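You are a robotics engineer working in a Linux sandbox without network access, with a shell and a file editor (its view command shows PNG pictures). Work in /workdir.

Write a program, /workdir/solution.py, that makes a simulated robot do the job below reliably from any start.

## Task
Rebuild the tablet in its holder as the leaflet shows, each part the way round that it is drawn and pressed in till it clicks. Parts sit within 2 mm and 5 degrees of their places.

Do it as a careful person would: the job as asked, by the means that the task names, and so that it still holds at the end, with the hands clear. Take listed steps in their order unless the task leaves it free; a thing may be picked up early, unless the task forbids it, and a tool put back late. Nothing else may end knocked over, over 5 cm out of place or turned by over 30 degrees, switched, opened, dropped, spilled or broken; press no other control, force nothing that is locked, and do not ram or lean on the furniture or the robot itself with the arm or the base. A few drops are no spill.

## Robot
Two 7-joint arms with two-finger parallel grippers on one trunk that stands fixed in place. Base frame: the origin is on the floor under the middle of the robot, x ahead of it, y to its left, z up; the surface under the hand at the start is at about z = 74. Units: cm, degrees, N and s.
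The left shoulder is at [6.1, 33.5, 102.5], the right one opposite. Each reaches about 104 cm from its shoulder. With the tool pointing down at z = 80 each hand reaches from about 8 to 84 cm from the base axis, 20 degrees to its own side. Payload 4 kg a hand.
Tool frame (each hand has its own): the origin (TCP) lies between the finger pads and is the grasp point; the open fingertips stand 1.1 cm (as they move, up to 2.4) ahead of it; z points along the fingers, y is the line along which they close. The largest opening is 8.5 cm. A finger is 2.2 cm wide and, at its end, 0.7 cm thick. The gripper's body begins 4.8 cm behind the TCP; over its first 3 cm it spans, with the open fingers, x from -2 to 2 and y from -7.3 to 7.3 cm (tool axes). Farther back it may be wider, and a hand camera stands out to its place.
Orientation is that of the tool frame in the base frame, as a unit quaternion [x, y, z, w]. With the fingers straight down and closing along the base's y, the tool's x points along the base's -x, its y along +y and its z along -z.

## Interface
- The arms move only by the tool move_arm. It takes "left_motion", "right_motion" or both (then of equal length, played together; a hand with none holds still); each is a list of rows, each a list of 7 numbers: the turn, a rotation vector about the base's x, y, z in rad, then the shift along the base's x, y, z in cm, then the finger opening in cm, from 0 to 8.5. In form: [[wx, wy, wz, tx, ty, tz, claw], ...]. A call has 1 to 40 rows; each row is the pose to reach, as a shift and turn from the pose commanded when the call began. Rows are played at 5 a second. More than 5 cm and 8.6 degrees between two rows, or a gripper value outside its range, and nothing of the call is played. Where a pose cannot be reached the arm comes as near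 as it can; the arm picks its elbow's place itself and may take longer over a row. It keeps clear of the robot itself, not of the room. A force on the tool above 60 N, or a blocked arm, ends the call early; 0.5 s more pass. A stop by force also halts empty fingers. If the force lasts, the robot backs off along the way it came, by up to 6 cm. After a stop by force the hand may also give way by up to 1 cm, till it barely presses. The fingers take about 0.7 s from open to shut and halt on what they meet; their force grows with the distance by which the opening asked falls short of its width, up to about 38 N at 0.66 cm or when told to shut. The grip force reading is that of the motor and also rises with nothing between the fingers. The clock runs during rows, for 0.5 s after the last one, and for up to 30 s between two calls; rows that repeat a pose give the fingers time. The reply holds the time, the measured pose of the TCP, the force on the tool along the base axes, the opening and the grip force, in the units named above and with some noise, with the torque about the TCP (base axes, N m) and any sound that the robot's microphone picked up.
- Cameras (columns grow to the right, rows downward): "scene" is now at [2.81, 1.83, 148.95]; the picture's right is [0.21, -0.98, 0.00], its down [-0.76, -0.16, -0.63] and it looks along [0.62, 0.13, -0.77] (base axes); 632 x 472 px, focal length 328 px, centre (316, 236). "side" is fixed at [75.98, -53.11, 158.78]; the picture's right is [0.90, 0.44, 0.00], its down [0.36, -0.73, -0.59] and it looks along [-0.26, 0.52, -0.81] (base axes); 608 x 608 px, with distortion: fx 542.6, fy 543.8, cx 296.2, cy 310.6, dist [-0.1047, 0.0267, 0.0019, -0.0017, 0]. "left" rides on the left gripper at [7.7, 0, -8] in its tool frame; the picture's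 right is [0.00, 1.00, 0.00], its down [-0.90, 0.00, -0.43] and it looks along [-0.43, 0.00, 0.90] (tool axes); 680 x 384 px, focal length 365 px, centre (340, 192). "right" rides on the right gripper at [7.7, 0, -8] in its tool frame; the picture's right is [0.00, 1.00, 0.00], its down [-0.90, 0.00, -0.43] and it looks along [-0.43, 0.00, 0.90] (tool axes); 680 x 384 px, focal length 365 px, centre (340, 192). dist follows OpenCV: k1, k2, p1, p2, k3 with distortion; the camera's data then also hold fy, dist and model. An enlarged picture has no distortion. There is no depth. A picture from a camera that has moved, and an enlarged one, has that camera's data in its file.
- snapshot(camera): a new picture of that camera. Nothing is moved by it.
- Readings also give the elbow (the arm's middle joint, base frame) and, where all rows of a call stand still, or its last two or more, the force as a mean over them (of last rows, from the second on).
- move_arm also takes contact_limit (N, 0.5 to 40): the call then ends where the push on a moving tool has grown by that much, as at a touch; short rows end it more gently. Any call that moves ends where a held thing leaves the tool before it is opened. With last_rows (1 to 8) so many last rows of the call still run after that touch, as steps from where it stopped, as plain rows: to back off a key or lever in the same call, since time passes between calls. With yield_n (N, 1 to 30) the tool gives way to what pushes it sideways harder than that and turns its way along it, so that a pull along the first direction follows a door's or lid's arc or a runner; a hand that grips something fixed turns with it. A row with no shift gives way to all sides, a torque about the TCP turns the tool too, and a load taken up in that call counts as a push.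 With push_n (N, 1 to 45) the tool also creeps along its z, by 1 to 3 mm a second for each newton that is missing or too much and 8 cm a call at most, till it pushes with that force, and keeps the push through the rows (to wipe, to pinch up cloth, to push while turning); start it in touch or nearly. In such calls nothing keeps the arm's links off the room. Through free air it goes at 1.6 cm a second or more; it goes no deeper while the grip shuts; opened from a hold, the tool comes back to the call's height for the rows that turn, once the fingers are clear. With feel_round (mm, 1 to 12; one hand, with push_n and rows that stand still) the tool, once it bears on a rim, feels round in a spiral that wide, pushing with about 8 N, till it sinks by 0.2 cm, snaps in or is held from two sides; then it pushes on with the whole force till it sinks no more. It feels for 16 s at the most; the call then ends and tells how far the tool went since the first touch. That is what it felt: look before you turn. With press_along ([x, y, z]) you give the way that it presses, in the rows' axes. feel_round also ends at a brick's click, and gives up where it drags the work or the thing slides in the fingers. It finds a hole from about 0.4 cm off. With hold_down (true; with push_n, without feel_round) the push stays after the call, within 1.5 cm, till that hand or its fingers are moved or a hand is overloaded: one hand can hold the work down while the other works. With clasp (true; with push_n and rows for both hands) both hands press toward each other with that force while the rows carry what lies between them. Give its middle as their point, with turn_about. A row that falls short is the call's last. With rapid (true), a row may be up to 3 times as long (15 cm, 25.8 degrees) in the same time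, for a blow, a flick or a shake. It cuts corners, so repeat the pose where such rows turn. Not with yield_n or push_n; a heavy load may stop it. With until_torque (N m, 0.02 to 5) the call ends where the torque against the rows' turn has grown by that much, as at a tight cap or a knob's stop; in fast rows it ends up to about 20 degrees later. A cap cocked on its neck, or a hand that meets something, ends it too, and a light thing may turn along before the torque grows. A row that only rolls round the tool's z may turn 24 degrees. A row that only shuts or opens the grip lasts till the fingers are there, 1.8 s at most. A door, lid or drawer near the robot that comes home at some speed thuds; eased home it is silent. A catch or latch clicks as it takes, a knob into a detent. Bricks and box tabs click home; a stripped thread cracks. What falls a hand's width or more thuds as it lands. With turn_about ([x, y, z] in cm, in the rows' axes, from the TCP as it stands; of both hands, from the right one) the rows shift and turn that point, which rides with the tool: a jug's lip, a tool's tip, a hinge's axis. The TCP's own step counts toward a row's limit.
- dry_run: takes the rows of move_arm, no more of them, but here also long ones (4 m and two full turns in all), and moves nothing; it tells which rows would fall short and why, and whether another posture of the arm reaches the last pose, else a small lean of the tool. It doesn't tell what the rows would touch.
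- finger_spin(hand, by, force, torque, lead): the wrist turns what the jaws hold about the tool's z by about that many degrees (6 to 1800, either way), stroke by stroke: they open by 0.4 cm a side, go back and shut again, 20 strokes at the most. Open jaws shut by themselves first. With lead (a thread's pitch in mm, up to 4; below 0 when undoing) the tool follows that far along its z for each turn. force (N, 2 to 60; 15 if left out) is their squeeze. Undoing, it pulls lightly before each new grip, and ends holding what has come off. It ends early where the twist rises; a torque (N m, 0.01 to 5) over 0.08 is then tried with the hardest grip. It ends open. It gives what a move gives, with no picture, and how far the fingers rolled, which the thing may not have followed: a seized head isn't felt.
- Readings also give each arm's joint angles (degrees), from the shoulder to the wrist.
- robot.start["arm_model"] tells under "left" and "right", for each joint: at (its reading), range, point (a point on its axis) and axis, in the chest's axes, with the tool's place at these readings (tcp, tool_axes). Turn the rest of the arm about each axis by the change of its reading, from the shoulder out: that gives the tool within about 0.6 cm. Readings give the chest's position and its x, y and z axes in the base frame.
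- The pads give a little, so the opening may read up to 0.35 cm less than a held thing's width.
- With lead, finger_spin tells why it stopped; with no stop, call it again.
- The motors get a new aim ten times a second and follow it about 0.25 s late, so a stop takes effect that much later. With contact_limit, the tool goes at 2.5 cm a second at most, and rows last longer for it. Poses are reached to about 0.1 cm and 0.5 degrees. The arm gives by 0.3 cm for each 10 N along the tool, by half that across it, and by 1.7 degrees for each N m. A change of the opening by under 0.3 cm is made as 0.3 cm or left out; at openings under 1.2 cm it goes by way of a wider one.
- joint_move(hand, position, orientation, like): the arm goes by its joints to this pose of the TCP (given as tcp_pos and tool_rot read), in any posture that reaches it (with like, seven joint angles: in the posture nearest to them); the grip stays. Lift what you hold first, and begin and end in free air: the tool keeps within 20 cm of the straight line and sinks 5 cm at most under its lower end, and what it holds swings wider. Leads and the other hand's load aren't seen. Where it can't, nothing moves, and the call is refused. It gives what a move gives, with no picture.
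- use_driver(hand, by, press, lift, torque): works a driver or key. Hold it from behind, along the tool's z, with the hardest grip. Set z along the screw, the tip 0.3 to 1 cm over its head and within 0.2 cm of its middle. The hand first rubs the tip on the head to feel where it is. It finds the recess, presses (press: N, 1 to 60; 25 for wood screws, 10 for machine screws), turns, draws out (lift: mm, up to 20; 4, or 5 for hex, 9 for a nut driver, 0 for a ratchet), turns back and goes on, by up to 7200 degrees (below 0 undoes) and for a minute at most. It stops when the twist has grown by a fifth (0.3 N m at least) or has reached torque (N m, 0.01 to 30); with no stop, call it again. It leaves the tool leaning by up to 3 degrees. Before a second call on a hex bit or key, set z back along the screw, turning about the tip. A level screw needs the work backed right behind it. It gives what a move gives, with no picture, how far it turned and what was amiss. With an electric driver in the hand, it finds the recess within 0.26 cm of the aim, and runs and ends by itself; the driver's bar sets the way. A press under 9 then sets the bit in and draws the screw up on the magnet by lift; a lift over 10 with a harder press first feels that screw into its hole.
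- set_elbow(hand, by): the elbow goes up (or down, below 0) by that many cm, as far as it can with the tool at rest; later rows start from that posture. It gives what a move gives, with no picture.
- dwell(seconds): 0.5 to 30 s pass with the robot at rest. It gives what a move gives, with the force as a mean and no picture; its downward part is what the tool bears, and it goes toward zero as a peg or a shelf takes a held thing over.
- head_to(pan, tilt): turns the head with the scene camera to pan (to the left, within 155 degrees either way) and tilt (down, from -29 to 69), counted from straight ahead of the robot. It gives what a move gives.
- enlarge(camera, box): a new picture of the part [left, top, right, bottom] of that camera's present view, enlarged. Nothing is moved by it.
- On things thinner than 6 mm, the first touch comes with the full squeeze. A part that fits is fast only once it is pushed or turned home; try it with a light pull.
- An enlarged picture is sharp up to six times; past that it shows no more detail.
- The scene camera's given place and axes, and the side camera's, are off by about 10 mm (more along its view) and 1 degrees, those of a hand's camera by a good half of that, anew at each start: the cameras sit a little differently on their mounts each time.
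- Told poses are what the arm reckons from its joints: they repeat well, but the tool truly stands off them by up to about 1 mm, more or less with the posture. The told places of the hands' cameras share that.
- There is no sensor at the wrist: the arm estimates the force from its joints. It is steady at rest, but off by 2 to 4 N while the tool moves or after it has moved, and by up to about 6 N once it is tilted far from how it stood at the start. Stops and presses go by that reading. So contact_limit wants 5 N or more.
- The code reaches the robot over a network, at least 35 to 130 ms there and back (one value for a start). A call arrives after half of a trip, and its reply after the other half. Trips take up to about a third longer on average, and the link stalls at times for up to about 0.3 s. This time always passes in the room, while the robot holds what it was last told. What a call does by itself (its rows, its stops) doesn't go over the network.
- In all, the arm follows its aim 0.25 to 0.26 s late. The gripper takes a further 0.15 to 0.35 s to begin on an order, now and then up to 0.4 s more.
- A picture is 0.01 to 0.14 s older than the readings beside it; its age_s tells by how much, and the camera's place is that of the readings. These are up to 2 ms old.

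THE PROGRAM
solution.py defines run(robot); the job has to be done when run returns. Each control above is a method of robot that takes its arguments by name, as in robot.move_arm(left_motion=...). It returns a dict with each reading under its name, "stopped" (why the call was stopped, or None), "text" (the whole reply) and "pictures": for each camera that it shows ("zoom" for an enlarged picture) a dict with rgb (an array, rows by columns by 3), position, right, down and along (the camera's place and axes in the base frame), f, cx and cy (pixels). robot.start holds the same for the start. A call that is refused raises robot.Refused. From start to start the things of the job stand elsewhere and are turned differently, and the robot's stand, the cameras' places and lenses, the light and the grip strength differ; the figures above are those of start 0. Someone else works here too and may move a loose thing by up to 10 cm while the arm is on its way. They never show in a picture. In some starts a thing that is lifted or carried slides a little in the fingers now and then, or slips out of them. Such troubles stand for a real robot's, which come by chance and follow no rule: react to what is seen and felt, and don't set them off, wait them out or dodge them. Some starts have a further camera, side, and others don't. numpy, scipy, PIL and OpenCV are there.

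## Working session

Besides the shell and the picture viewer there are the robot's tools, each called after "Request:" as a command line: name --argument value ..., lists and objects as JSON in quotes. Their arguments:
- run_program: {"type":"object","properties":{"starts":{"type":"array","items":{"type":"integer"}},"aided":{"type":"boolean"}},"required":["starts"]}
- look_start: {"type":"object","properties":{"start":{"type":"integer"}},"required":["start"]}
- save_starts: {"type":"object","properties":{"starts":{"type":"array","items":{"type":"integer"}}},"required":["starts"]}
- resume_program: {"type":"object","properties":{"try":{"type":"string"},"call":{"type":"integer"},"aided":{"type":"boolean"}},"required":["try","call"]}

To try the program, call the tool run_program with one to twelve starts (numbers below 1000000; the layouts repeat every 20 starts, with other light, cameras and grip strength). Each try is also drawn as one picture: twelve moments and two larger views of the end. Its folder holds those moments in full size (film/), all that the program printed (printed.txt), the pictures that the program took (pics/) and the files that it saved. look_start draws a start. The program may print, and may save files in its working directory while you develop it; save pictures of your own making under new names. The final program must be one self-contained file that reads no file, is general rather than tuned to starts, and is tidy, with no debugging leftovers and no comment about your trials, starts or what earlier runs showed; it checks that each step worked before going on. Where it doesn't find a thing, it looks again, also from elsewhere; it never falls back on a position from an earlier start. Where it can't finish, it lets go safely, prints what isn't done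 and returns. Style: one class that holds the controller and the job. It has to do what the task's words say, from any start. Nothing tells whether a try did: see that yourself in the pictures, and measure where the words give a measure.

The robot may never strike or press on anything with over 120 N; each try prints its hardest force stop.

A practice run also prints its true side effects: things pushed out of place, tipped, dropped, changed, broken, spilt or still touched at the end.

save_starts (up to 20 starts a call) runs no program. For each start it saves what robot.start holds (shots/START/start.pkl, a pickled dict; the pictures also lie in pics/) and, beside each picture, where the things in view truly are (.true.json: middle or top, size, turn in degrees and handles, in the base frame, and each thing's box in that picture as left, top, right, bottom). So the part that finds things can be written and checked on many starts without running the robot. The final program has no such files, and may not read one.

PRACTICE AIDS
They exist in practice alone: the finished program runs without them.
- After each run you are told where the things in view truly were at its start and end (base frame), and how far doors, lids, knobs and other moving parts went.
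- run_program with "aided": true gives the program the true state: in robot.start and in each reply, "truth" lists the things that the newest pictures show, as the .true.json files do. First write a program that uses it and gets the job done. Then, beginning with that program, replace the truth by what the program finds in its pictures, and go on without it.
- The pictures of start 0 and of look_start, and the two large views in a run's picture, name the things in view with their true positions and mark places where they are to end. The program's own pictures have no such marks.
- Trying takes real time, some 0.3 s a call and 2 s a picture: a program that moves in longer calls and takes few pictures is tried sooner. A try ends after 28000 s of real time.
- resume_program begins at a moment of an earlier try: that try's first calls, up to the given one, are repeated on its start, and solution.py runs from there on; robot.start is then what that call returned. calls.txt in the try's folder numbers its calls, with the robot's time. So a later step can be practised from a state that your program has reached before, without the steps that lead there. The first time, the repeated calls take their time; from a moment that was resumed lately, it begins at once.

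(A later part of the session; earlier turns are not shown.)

Request:
run_program --starts '[86,87,88,89,90,91,92,93,94,95]'

```text
start 86: the program ran to its end; ended at 1320 s after 919 calls; force stops 0; side effects: none; picture: runs/053_start86/film.png
truly, at the start (base frame, cm): main board middle [77.4, 39.7, 75.7], turned -81.0 degrees; large camera middle [73.0, -11.7, 75.8], turned -125.0 degrees; small camera middle [62.2, -18.2, 75.8], turned -126.0 degrees; card reader middle [63.9, -25.9, 75.7], turned -29.0 degrees; vibration motor middle [60.5, -10.5, 75.7], turned -121.0 degrees; headphone socket middle [68.2, -8.7, 75.8], turned -120.0 degrees; charging board middle [57.5, -15.2, 75.7], turned -121.0 degrees; antenna module middle [70.0, -16.5, 75.7], turned -33.0 degrees; loudspeaker middle [63.5, -5.7, 75.8], turned -122.0 degrees; loudspeaker middle [54.5, -19.9, 75.8], turned -119.0 degrees; tablet battery middle [68.2, 43.1, 75.7], turned -80.0 degrees; tablet battery middle [69.6, 33.6, 75.7], turned -80.0 degrees; wide shield middle [67.0, -21.2, 75.7], turned -32.0 degrees; small shield middle [59.2, -22.9, 75.7], turned -125.0 degrees; back cover middle [96.5, -13.5, 77.0], turned -114.0 degrees; camera window middle [65.2, -13.5, 75.7], turned -125.0 degrees
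truly, at the end (base frame, cm): main board middle [74.2, 12.8, 76.2], turned -90.0 degrees; large camera middle [74.4, 20.0, 76.3], turned -89.0 degrees; small camera middle [74.5, 6.0, 76.2], turned -89.0 degrees; card reader middle [71.9, 20.0, 76.2], turned -89.0 degrees; vibration motor middle [69.5, 20.0, 76.2], turned -89.0 degrees; headphone socket middle [74.5, 3.6, 76.2], turned -88.0 degrees; charging board middle [71.6, 3.8, 76.2], turned -89.0 degrees; antenna module middle [69.1, 4.0, 76.2], turned -90.0 degrees; loudspeaker middle [66.2, 4.0, 76.3], turned -90.0 degrees; loudspeaker middle [66.2, 20.0, 76.3], turned -90.0 degrees; tablet battery middle [68.5, 8.9, 76.2], turned -90.0 degrees; tablet battery middle [68.5, 15.1, 76.2], turned -90.0 degrees; wide shield middle [74.2, 15.4, 76.3], turned -90.0 degrees; small shield middle [74.2, 11.4, 76.3], turned -89.0 degrees; back cover middle [70.0, 12.0, 76.6], turned -90.0 degrees; camera window middle [74.4, 20.1, 77.0], turned -88.0 degrees
loudspeaker: the right arm stopped: stopped in row 5 (right hand): the held thing left the tool; the commanded pose is now the measured one
loudspeaker: there is no room for the fingers
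loudspeaker: the grip missed it
loudspeaker: it had to be drawn clear
The tablet is rebuilt.

start 87: the program ran to its end; ended at 1026 s after 741 calls; force stops 0; side effects: none; picture: runs/053_start87/film.png
truly, at the start (base frame, cm): main board middle [72.1, 28.0, 75.7], turned -94.0 degrees; large camera middle [57.4, -18.7, 75.8], turned -61.0 degrees; small camera middle [58.4, -31.2, 75.8], turned -62.0 degrees; card reader middle [66.1, -33.0, 75.7], turned 35.0 degrees; vibration motor middle [50.7, -29.3, 75.7], turned -57.0 degrees; headphone socket middle [52.6, -21.6, 75.8], turned -56.0 degrees; charging board middle [53.7, -34.1, 75.7], turned -57.0 degrees; antenna module middle [60.3, -23.5, 75.7], turned 31.0 degrees; loudspeaker middle [47.8, -24.5, 75.8], turned -58.0 degrees; loudspeaker middle [56.6, -38.9, 75.8], turned -55.0 degrees; tablet battery middle [63.9, 33.4, 75.7], turned -92.0 degrees; tablet battery middle [63.3, 23.8, 75.7], turned -92.0 degrees; wide shield middle [63.2, -28.3, 75.7], turned 32.0 degrees; small shield middle [61.4, -36.0, 75.7], turned -61.0 degrees; back cover middle [85.7, -23.4, 77.0], turned -73.0 degrees; camera window middle [55.5, -26.4, 75.7], turned -61.0 degrees
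truly, at the end (base frame, cm): main board middle [64.2, 2.8, 76.2], turned -90.0 degrees; large camera middle [64.4, 10.0, 76.3], turned -90.0 degrees; small camera middle [64.5, -4.0, 76.2], turned -90.0 degrees; card reader middle [61.9, 10.0, 76.2], turned -90.0 degrees; vibration motor middle [59.5, 10.0, 76.2], turned -90.0 degrees; headphone socket middle [64.5, -6.4, 76.2], turned -90.0 degrees; charging board middle [61.6, -6.2, 76.2], turned -90.0 degrees; antenna module middle [59.1, -6.0, 76.2], turned -90.0 degrees; loudspeaker middle [56.2, -6.0, 76.3], turned -90.0 degrees; loudspeaker middle [56.2, 10.0, 76.3], turned -90.0 degrees; tablet battery middle [58.5, -1.1, 76.2], turned -90.0 degrees; tablet battery middle [58.5, 5.1, 76.2], turned -90.0 degrees; wide shield middle [64.2, 5.4, 76.3], turned -90.0 degrees; small shield middle [64.2, 1.4, 76.3], turned -90.0 degrees; back cover middle [60.0, 2.0, 76.6], turned -90.0 degrees; camera window middle [64.4, 10.0, 77.0], turned -90.0 degrees
The tablet is rebuilt.

start 88: the program ran to its end; ended at 1058 s after 798 calls; force stops 0; side effects: none; picture: runs/053_start88/film.png
truly, at the start (base frame, cm): main board middle [73.4, 26.0, 75.7], turned -88.0 degrees; large camera middle [63.3, -27.5, 75.8], turned -109.0 degrees; small camera middle [54.8, -36.7, 75.8], turned -109.0 degrees; card reader middle [58.6, -43.7, 75.7], turned -13.0 degrees; vibration motor middle [50.9, -29.8, 75.7], turned -104.0 degrees; headphone socket middle [57.9, -26.0, 75.8], turned -104.0 degrees; charging board middle [49.4, -35.2, 75.7], turned -105.0 degrees; antenna module middle [61.7, -32.9, 75.7], turned -17.0 degrees; loudspeaker middle [52.5, -24.4, 75.8], turned -105.0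 degrees; loudspeaker middle [47.8, -40.6, 75.8], turned -103.0 degrees; tablet battery middle [64.6, 30.5, 75.7], turned -87.0 degrees; tablet battery middle [64.9, 20.9, 75.7], turned -86.0 degrees; wide shield middle [60.1, -38.3, 75.7], turned -15.0 degrees; small shield middle [53.2, -42.1, 75.7], turned -109.0 degrees; back cover middle [80.7, -30.2, 77.0], turned -102.0 degrees; camera window middle [56.3, -31.4, 75.7], turned -109.0 degrees
truly, at the end (base frame, cm): main board middle [64.2, -2.2, 76.2], turned -90.0 degrees; large camera middle [64.4, 5.0, 76.3], turned -90.0 degrees; small camera middle [64.5, -9.0, 76.2], turned -90.0 degrees; card reader middle [61.9, 5.0, 76.2], turned -90.0 degrees; vibration motor middle [59.5, 5.0, 76.2], turned -91.0 degrees; headphone socket middle [64.5, -11.4, 76.2], turned -90.0 degrees; charging board middle [61.6, -11.2, 76.2], turned -89.0 degrees; antenna module middle [59.1, -11.0, 76.2], turned -90.0 degrees; loudspeaker middle [56.2, 5.0, 76.3], turned -91.0 degrees; loudspeaker middle [56.2, -11.0, 76.3], turned -90.0 degrees; tablet battery middle [58.5, -6.1, 76.2], turned -90.0 degrees; tablet battery middle [58.5, 0.1, 76.2], turned -90.0 degrees; wide shield middle [64.2, 0.4, 76.3], turned -90.0 degrees; small shield middle [64.2, -3.6, 76.3], turned -90.0 degrees; back cover middle [60.0, -3.0, 76.6], turned -90.0 degrees; camera window middle [64.4, 5.0, 77.0], turned -90.0 degrees
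small shield: the right arm stopped: stopped in row 17 (right hand): the held thing left the tool; the commanded pose is now the measured one
white plate: the left arm stopped: stopped in row 7 (left hand): the held thing left the tool; the commanded pose is now the measured one
The tablet is rebuilt.

start 89: the program ran to its end; ended at 1273 s after 889 calls; force stops 0; side effects: none; picture: runs/053_start89/film.png
truly, at the start (base frame, cm): main board middle [72.7, 40.2, 75.7], turned -94.0 degrees; large camera middle [76.3, -7.1, 75.8], turned -96.0 degrees; small camera middle [70.0, -18.0, 75.8], turned -96.0 degrees; card reader middle [75.3, -23.9, 75.7], turned 0.0 degrees; vibration motor middle [64.8, -12.1, 75.7], turned -92.0 degrees; headphone socket middle [70.7, -6.8, 75.8], turned -91.0 degrees; charging board middle [64.4, -17.7, 75.7], turned -92.0 degrees; antenna module middle [76.0, -12.7, 75.7], turned -4.0 degrees; loudspeaker middle [65.1, -6.5, 75.8], turned -92.0 degrees; loudspeaker middle [64.1, -23.2, 75.8], turned -90.0 degrees; tablet battery middle [64.5, 45.6, 75.7], turned -93.0 degrees; tablet battery middle [63.8, 36.0, 75.7], turned -93.0 degrees; wide shield middle [75.6, -18.3, 75.7], turned -3.0 degrees; small shield middle [69.7, -23.6, 75.7], turned -96.0 degrees; back cover middle [95.9, -10.2, 77.0], turned -79.0 degrees; camera window middle [70.4, -12.4, 75.7], turned -96.0 degrees
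truly, at the end (base frame, cm): main board middle [74.2, 12.8, 76.2], turned -90.0 degrees; large camera middle [74.4, 20.0, 76.3], turned -89.0 degrees; card reader middle [71.9, 20.0, 76.2], turned -90.0 degrees; vibration motor middle [69.5, 20.0, 76.2], turned -94.0 degrees; headphone socket middle [74.5, 3.6, 76.2], turned -88.0 degrees; charging board middle [71.6, 3.8, 76.2], turned -90.0 degrees; antenna module middle [69.1, 4.0, 76.2], turned -89.0 degrees; loudspeaker middle [66.2, 20.0, 76.3], turned -90.0 degrees; loudspeaker middle [66.2, 4.0, 76.3], turned -90.0 degrees; tablet battery middle [68.5, 8.9, 76.2], turned -90.0 degrees; tablet battery middle [68.5, 15.1, 76.2], turned -90.0 degrees; wide shield middle [74.2, 15.4, 76.3], turned -90.0 degrees; small shield middle [74.2, 11.4, 76.3], turned -90.0 degrees; back cover middle [70.0, 12.0, 76.6], turned -90.0 degrees; camera window middle [74.4, 20.0, 77.0], turned -89.0 degrees; stand plate middle [67.8, 12.0, 77.1], turned -90.0 degrees
The tablet is rebuilt.

start 90: the program ran to its end; ended at 1080 s after 773 calls; force stops 0; side effects: none; picture: runs/053_start90/film.png
truly, at the start (base frame, cm): main board middle [73.3, 40.0, 75.7], turned -84.0 degrees; large camera middle [60.0, -6.9, 75.8], turned -70.0 degrees; small camera middle [59.1, -19.4, 75.8], turned -71.0 degrees; card reader middle [66.4, -22.5, 75.7], turned 25.0 degrees; vibration motor middle [51.8, -16.4, 75.7], turned -66.0 degrees; headphone socket middle [54.8, -9.1, 75.8], turned -65.0 degrees; charging board middle [53.9, -21.5, 75.7], turned -66.0 degrees; antenna module middle [62.1, -12.1, 75.7], turned 22.0 degrees; loudspeaker middle [49.7, -11.2, 75.8], turned -67.0 degrees;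 loudspeaker middle [56.0, -26.7, 75.8], turned -65.0 degrees; tablet battery middle [64.2, 43.9, 75.7], turned -83.0 degrees; tablet battery middle [65.2, 34.4, 75.7], turned -83.0 degrees; wide shield middle [64.3, -17.3, 75.7], turned 23.0 degrees; small shield middle [61.2, -24.6, 75.7], turned -71.0 degrees; back cover middle [83.3, -9.5, 77.0], turned -85.0 degrees; camera window middle [57.0, -14.2, 75.7], turned -70.0 degrees
truly, at the end (base frame, cm): main board middle [64.2, 12.8, 76.2], turned -90.0 degrees; large camera middle [64.4, 20.0, 76.3], turned -90.0 degrees; small camera middle [64.5, 6.0, 76.2], turned -89.0 degrees; card reader middle [61.9, 20.0, 76.2], turned -90.0 degrees; vibration motor middle [59.5, 20.0, 76.2], turned -93.0 degrees; headphone socket middle [64.5, 3.6, 76.2], turned -90.0 degrees; charging board middle [61.6, 3.8, 76.2], turned -89.0 degrees; antenna module middle [59.1, 4.0, 76.2], turned -89.0 degrees; loudspeaker middle [56.2, 20.0, 76.3], turned -89.0 degrees; loudspeaker middle [56.2, 4.0, 76.3], turned -90.0 degrees; tablet battery middle [58.5, 8.9, 76.2], turned -90.0 degrees; tablet battery middle [58.5, 15.1, 76.2], turned -90.0 degrees; wide shield middle [64.2, 15.4, 76.3], turned -90.0 degrees; small shield middle [64.2, 11.4, 76.3], turned -90.0 degrees; back cover middle [60.0, 12.0, 76.6], turned -90.0 degrees; camera window middle [64.5, 20.0, 77.0], turned -89.0 degrees
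antenna: the right arm stopped: stopped in row 3 (right hand): the held thing left the tool; the commanded pose is now the measured one
The tablet is rebuilt.

start 91: the program ran to its end; ended at 969 s after 708 calls; force stops 0; side effects: none; picture: runs/053_start91/film.png
truly, at the start (base frame, cm): main board middle [64.4, 24.6, 75.7], turned -105.0 degrees; large camera middle [67.7, -22.2, 75.8], turned -93.0 degrees; small camera middle [62.0, -33.4, 75.8], turned -94.0 degrees; card reader middle [67.5, -39.0, 75.7], turned 3.0 degrees; vibration motor middle [56.4, -27.7, 75.7], turned -89.0 degrees; headphone socket middle [62.1, -22.2, 75.8], turned -88.0 degrees; charging board middle [56.4, -33.3, 75.7], turned -89.0 degrees; antenna module middle [67.6, -27.8, 75.7], turned -1.0 degrees; loudspeaker middle [56.5, -22.1, 75.8], turned -90.0 degrees; loudspeaker middle [56.3, -38.9, 75.8], turned -87.0 degrees; tablet battery middle [57.4, 31.5, 75.7], turned -104.0 degrees; tablet battery middle [54.9, 22.3, 75.7], turned -104.0 degrees; wide shield middle [67.6, -33.4, 75.7], turned 0.0 degrees; small shield middle [61.9, -39.0, 75.7], turned -94.0 degrees; back cover middle [81.3, -29.4, 77.0], turned -100.0 degrees; camera window middle [62.0, -27.8, 75.7], turned -93.0 degrees
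truly, at the end (base frame, cm): main board middle [64.2, -2.2, 76.2], turned -90.0 degrees; large camera middle [64.4, 5.0, 76.3], turned -90.0 degrees; card reader middle [61.9, 5.0, 76.2], turned -91.0 degrees; vibration motor middle [59.5, 5.0, 76.2], turned -89.0 degrees; headphone socket middle [64.5, -11.4, 76.2], turned -91.0 degrees; charging board middle [61.6, -11.2, 76.2], turned -90.0 degrees; antenna module middle [59.1, -11.0, 76.2], turned -90.0 degrees; loudspeaker middle [56.2, -11.0, 76.3], turned -90.0 degrees; loudspeaker middle [56.2, 5.0, 76.3], turned -90.0 degrees; tablet battery middle [58.5, -6.1, 76.2], turned -90.0 degrees; tablet battery middle [58.5, 0.1, 76.2], turned -90.0 degrees; wide shield middle [64.2, 0.4, 76.3], turned -90.0 degrees; small shield middle [64.2, -3.6, 76.3], turned -90.0 degrees; back cover middle [60.0, -3.0, 76.6], turned -90.0 degrees; camera window middle [64.4, 5.0, 77.0], turned -88.0 degrees; stand plate middle [57.8, -3.0, 77.0], turned -90.0 degrees
The tablet is rebuilt.

start 92: the program ran to its end; ended at 969 s after 741 calls; force stops 0; side effects: none; picture: runs/053_start92/film.png
truly, at the start (base frame, cm): main board middle [74.3, 28.1, 75.7], turned -87.0 degrees; large camera middle [57.4, -20.5, 75.8], turned -100.0 degrees; small camera middle [50.5, -30.9, 75.8], turned -100.0 degrees; card reader middle [55.3, -37.1, 75.7], turned -4.0 degrees; vibration motor middle [45.6, -24.6, 75.7], turned -96.0 degrees; headphone socket middle [51.9, -19.7, 75.8], turned -95.0 degrees; charging board middle [44.9, -30.1, 75.7], turned -96.0 degrees; antenna module middle [56.7, -26.0, 75.7], turned -8.0 degrees; loudspeaker middle [46.3, -19.0, 75.8], turned -96.0 degrees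; loudspeaker middle [44.2, -35.7, 75.8], turned -94.0 degrees; tablet battery middle [65.5, 32.5, 75.7], turned -86.0 degrees; tablet battery middle [66.0, 22.9, 75.7], turned -86.0 degrees; wide shield middle [56.0, -31.6, 75.7], turned -7.0 degrees; small shield middle [49.7, -36.4, 75.7], turned -100.0 degrees; back cover middle [73.9, -28.4, 77.0], turned -114.0 degrees; camera window middle [51.2, -25.3, 75.7], turned -100.0 degrees
truly, at the end (base frame, cm): main board middle [64.2, 2.8, 76.2], turned -90.0 degrees; large camera middle [64.4, 10.0, 76.3], turned -91.0 degrees; small camera middle [64.5, -4.0, 76.2], turned -90.0 degrees; vibration motor middle [59.5, 10.0, 76.2], turned -95.0 degrees; headphone socket middle [64.5, -6.4, 76.2], turned -90.0 degrees; charging board middle [61.6, -6.2, 76.2], turned -91.0 degrees; antenna module middle [59.1, -6.0, 76.2], turned -90.0 degrees; loudspeaker middle [56.2, -6.0, 76.3], turned -91.0 degrees; loudspeaker middle [56.2, 10.0, 76.3], turned -90.0 degrees; tablet battery middle [58.5, -1.1, 76.2], turned -90.0 degrees; tablet battery middle [58.5, 5.1, 76.2], turned -90.0 degrees; wide shield middle [64.2, 5.4, 76.3], turned -90.0 degrees; small shield middle [64.2, 1.4, 76.3], turned -90.0 degrees; back cover middle [60.0, 2.0, 76.6], turned -90.0 degrees; camera window middle [64.4, 10.0, 77.0], turned -91.0 degrees; stand plate middle [57.8, 2.0, 77.0], turned -90.0 degrees
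The tablet is rebuilt.

start 93: the program ran to its end; ended at 1151 s after 819 calls; force stops 0; side effects: none; picture: runs/053_start93/film.png
truly, at the start (base frame, cm): main board middle [78.6, 41.5, 75.7], turned -62.0 degrees; large camera middle [71.8, -17.2, 75.8], turned -114.0 degrees; small camera middle [62.6, -25.7, 75.8], turned -114.0 degrees; card reader middle [65.8, -32.9, 75.7], turned -18.0 degrees; vibration motor middle [59.4, -18.5, 75.7], turned -109.0 degrees; headphone socket middle [66.6, -15.2, 75.8], turned -108.0 degrees; charging board middle [57.4, -23.7, 75.7], turned -109.0 degrees; antenna module middle [69.8, -22.5, 75.7], turned -21.0 degrees; loudspeaker middle [61.4, -13.2, 75.8], turned -110.0 degrees; loudspeaker middle [55.4, -28.9, 75.8], turned -108.0 degrees; tablet battery middle [68.7, 41.8, 75.7], turned -61.0 degrees; tablet battery middle [73.2, 33.3, 75.7], turned -61.0 degrees; wide shield middle [67.8, -27.7, 75.7], turned -20.0 degrees; small shield middle [60.6, -30.9, 75.7], turned -114.0 degrees; back cover middle [91.7, -22.3, 77.0], turned -75.0 degrees; camera window middle [64.6, -20.5, 75.7], turned -113.0 degrees
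truly, at the end (base frame, cm): main board middle [74.2, 7.8, 76.2], turned -90.0 degrees; large camera middle [74.4, 15.0, 76.3], turned -90.0 degrees; card reader middle [71.9, 15.0, 76.2], turned -90.0 degrees; charging board middle [71.6, -1.2, 76.2], turned -90.0 degrees; antenna module middle [69.1, -1.0, 76.2], turned -90.0 degrees; loudspeaker middle [66.2, -1.0, 76.3], turned -90.0 degrees; loudspeaker middle [66.2, 15.0, 76.3], turned -90.0 degrees; tablet battery middle [68.5, 3.9, 76.2], turned -90.0 degrees; tablet battery middle [68.5, 10.1, 76.2], turned -90.0 degrees; wide shield middle [74.2, 10.4, 76.3], turned -90.0 degrees; small shield middle [74.2, 6.4, 76.3], turned -90.0 degrees; back cover middle [70.0, 7.0, 76.6], turned -90.0 degrees; camera window middle [74.4, 15.0, 77.0], turned -89.0 degrees; stand plate middle [67.8, 7.0, 77.0], turned -90.0 degrees; parts board middle [63.6, -23.1, 74.9], turned -111.0 degrees; parts board middle [71.3, 37.7, 74.7], turned -62.0 degrees
The tablet is rebuilt.

start 94: the program ran to its end; ended at 1001 s after 723 calls; force stops 0; side effects: none; picture: runs/053_start94/film.png
truly, at the start (base frame, cm): main board middle [63.0, 27.6, 75.7], turned -84.0 degrees; large camera middle [65.4, -27.2, 75.8], turned -119.0 degrees; small camera middle [55.4, -34.8, 75.8], turned -119.0 degrees; card reader middle [58.0, -42.3, 75.7], turned -23.0 degrees; vibration motor middle [52.9, -27.3, 75.7], turned -114.0 degrees; headphone socket middle [60.4, -24.8, 75.8], turned -113.0 degrees; charging board middle [50.4, -32.4, 75.7], turned -114.0 degrees; antenna module middle [62.9, -32.3, 75.7], turned -26.0 degrees; loudspeaker middle [55.3, -22.3, 75.8], turned -115.0 degrees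; loudspeaker middle [48.0, -37.4, 75.8], turned -113.0 degrees; tablet battery middle [53.9, 31.4, 75.7], turned -82.0 degrees; tablet battery middle [55.0, 21.9, 75.7], turned -82.0 degrees; wide shield middle [60.5, -37.3, 75.7], turned -25.0 degrees; small shield middle [53.0, -39.9, 75.7], turned -119.0 degrees; back cover middle [80.2, -29.2, 77.0], turned -99.0 degrees; camera window middle [57.9, -29.8, 75.7], turned -118.0 degrees
truly, at the end (base frame, cm): main board middle [64.2, -2.1, 76.2], turned -90.0 degrees; large camera middle [64.4, 5.1, 76.3], turned -90.0 degrees; card reader middle [61.9, 5.1, 76.2], turned -90.0 degrees; headphone socket middle [64.5, -11.3, 76.2], turned -90.0 degrees; charging board middle [61.6, -11.1, 76.2], turned -90.0 degrees; antenna module middle [59.1, -10.9, 76.2], turned -89.0 degrees; loudspeaker middle [56.2, 5.1, 76.3], turned -90.0 degrees; loudspeaker middle [56.2, -10.9, 76.3], turned -90.0 degrees; tablet battery middle [58.5, -6.0, 76.2], turned -90.0 degrees; tablet battery middle [58.5, 0.2, 76.2], turned -90.0 degrees; wide shield middle [64.2, 0.5, 76.3], turned -90.0 degrees; small shield middle [64.2, -3.5, 76.3], turned -89.0 degrees; back cover middle [60.0, -2.9, 76.6], turned -90.0 degrees; camera window middle [64.4, 5.1, 77.0], turned -89.0 degrees; stand plate middle [57.8, -2.9, 77.0], turned -90.0 degrees; parts board middle [56.7, -32.3, 74.9], turned -116.0 degrees
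The tablet is rebuilt.

start 95: the program ran to its end; ended at 985 s after 741 calls; force stops 0; side effects: none; picture: runs/053_start95/film.png
truly, at the start (base frame, cm): main board middle [78.3, 28.2, 75.7], turned -93.0 degrees; large camera middle [59.5, -22.3, 75.8], turned -92.0 degrees; small camera middle [54.1, -33.6, 75.8], turned -92.0 degrees; card reader middle [59.8, -39.1, 75.7], turned 4.0 degrees; vibration motor middle [48.4, -28.1, 75.7], turned -87.0 degrees; headphone socket middle [53.9, -22.4, 75.8], turned -86.0 degrees; charging board middle [48.5, -33.7, 75.7], turned -87.0 degrees; antenna module middle [59.6, -27.9, 75.7], turned 1.0 degrees; loudspeaker middle [48.3, -22.5, 75.8], turned -88.0 degrees; loudspeaker middle [48.6, -39.3, 75.8], turned -86.0 degrees; tablet battery middle [70.0, 33.5, 75.7], turned -92.0 degrees; tablet battery middle [69.4, 23.9, 75.7], turned -92.0 degrees; wide shield middle [59.7, -33.5, 75.7], turned 2.0 degrees; small shield middle [54.2, -39.2, 75.7], turned -92.0 degrees; back cover middle [83.5, -34.7, 77.0], turned -63.0 degrees; camera window middle [54.0, -28.0, 75.7], turned -91.0 degrees
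truly, at the end (base frame, cm): main board middle [69.2, -2.2, 76.2], turned -90.0 degrees; small camera middle [69.5, -9.0, 76.2], turned -90.0 degrees; vibration motor middle [64.5, 5.0, 76.2], turned -91.0 degrees; headphone socket middle [69.5, -11.4, 76.2], turned -90.0 degrees; charging board middle [66.6, -11.2, 76.2], turned -90.0 degrees; antenna module middle [64.1, -11.0, 76.2], turned -90.0 degrees; loudspeaker middle [61.2, -11.0, 76.3], turned -90.0 degrees; loudspeaker middle [61.2, 5.0, 76.3], turned -90.0 degrees; tablet battery middle [63.5, -6.1, 76.2], turned -90.0 degrees; tablet battery middle [63.5, 0.1, 76.2], turned -90.0 degrees; wide shield middle [69.2, 0.4, 76.3], turned -90.0 degrees; small shield middle [69.2, -3.6, 76.3], turned -90.0 degrees; back cover middle [65.0, -3.0, 76.6], turned -90.0 degrees; camera window middle [69.4, 5.0, 77.0], turned -90.0 degrees; stand plate middle [62.8, -3.0, 77.0], turned -90.0 degrees; parts board middle [54.0, -30.8, 74.9], turned -89.0 degrees
The tablet is rebuilt.
```

```bash
cd /workdir && python3 dev/ends.py 053 && ls runs/053_start86 && cat dev/ends.py
```

```text
calls.txt
film
film.png
pics
printed.txt
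solution.py
# usage: ends.py RUN  -> for each start: the last view of the open tablet and of the closed one
import sys,glob,cv2,numpy as np
tiles=[]
for d in sorted(glob.glob('/workdir/runs/%03d_start*'%int(sys.argv[1])),key=lambda s:int(s.split('start')[1])):
    fs=sorted(glob.glob(d+'/pics/*_zoom.png'),key=lambda f:int(f.split('/')[-1].split('_')[0]))
    def teal(f):
        im=cv2.imread(f)[::8,::8].astype(float); b,g,r=im[...,0],im[...,1],im[...,2]
        return np.mean((g>r*1.25)&(g>b*1.0))
    k=len(fs)-1
    first=[i for i in range(len(fs)-45,len(fs)) if teal(fs[i])>0.2][0]
    for f in (fs[first-2],fs[-2]):
        im=cv2.resize(cv2.imread(f),(476,269),interpolation=cv2.INTER_AREA)
        cv2.putText(im,d.split('/')[-1]+' '+f.split('/')[-1][:3],(3,14),0,0.5,(0,255,255),1); tiles.append(im)
while len(tiles)%4: tiles.append(tiles[0]*0)
cv2.imwrite('/workdir/dev/a.png',np.vstack([np.hstack(tiles[i:i+4]) for i in range(0,len(tiles),4)]))
```

View /workdir/dev/a.png

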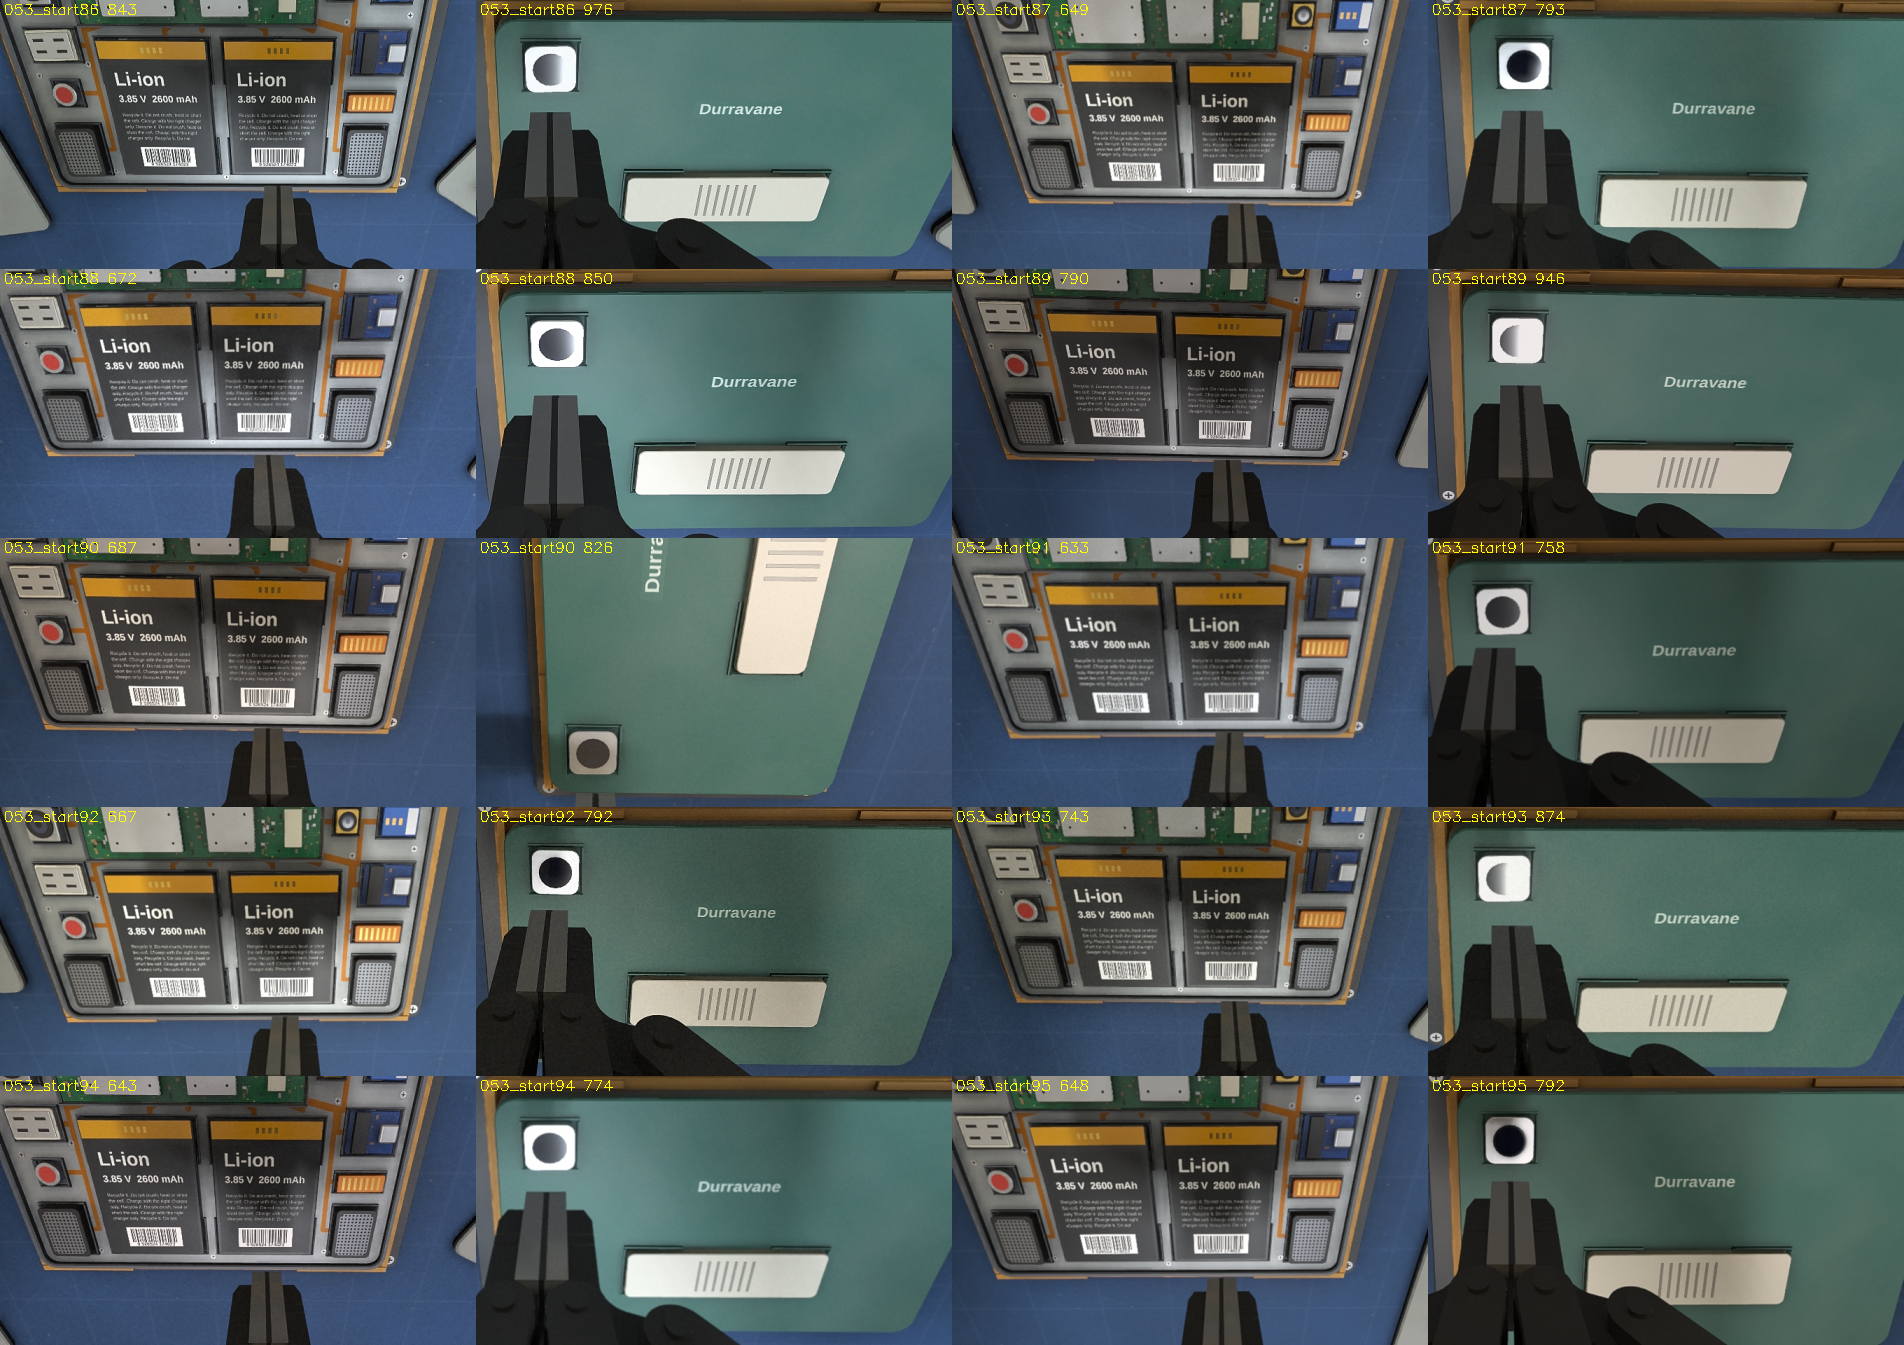

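```bash
cd /workdir; ls runs/053_start93/pics | sed 's/^[0-9]*_//' | sort | uniq -c; ls runs/053_start93/film
```

```text
     34 left.json
     34 left.png
     46 right.json
     46 right.png
      1 scene.json
      1 scene.png
      1 side.json
      1 side.png
    187 zoom.json
    187 zoom.png
00_0s.png
01_43s.png
02_84s.png
03_142s.png
04_201s.png
05_281s.png
06_389s.png
07_536s.png
08_700s.png
09_864s.png
10_1017s.png
11_1151s.png
```

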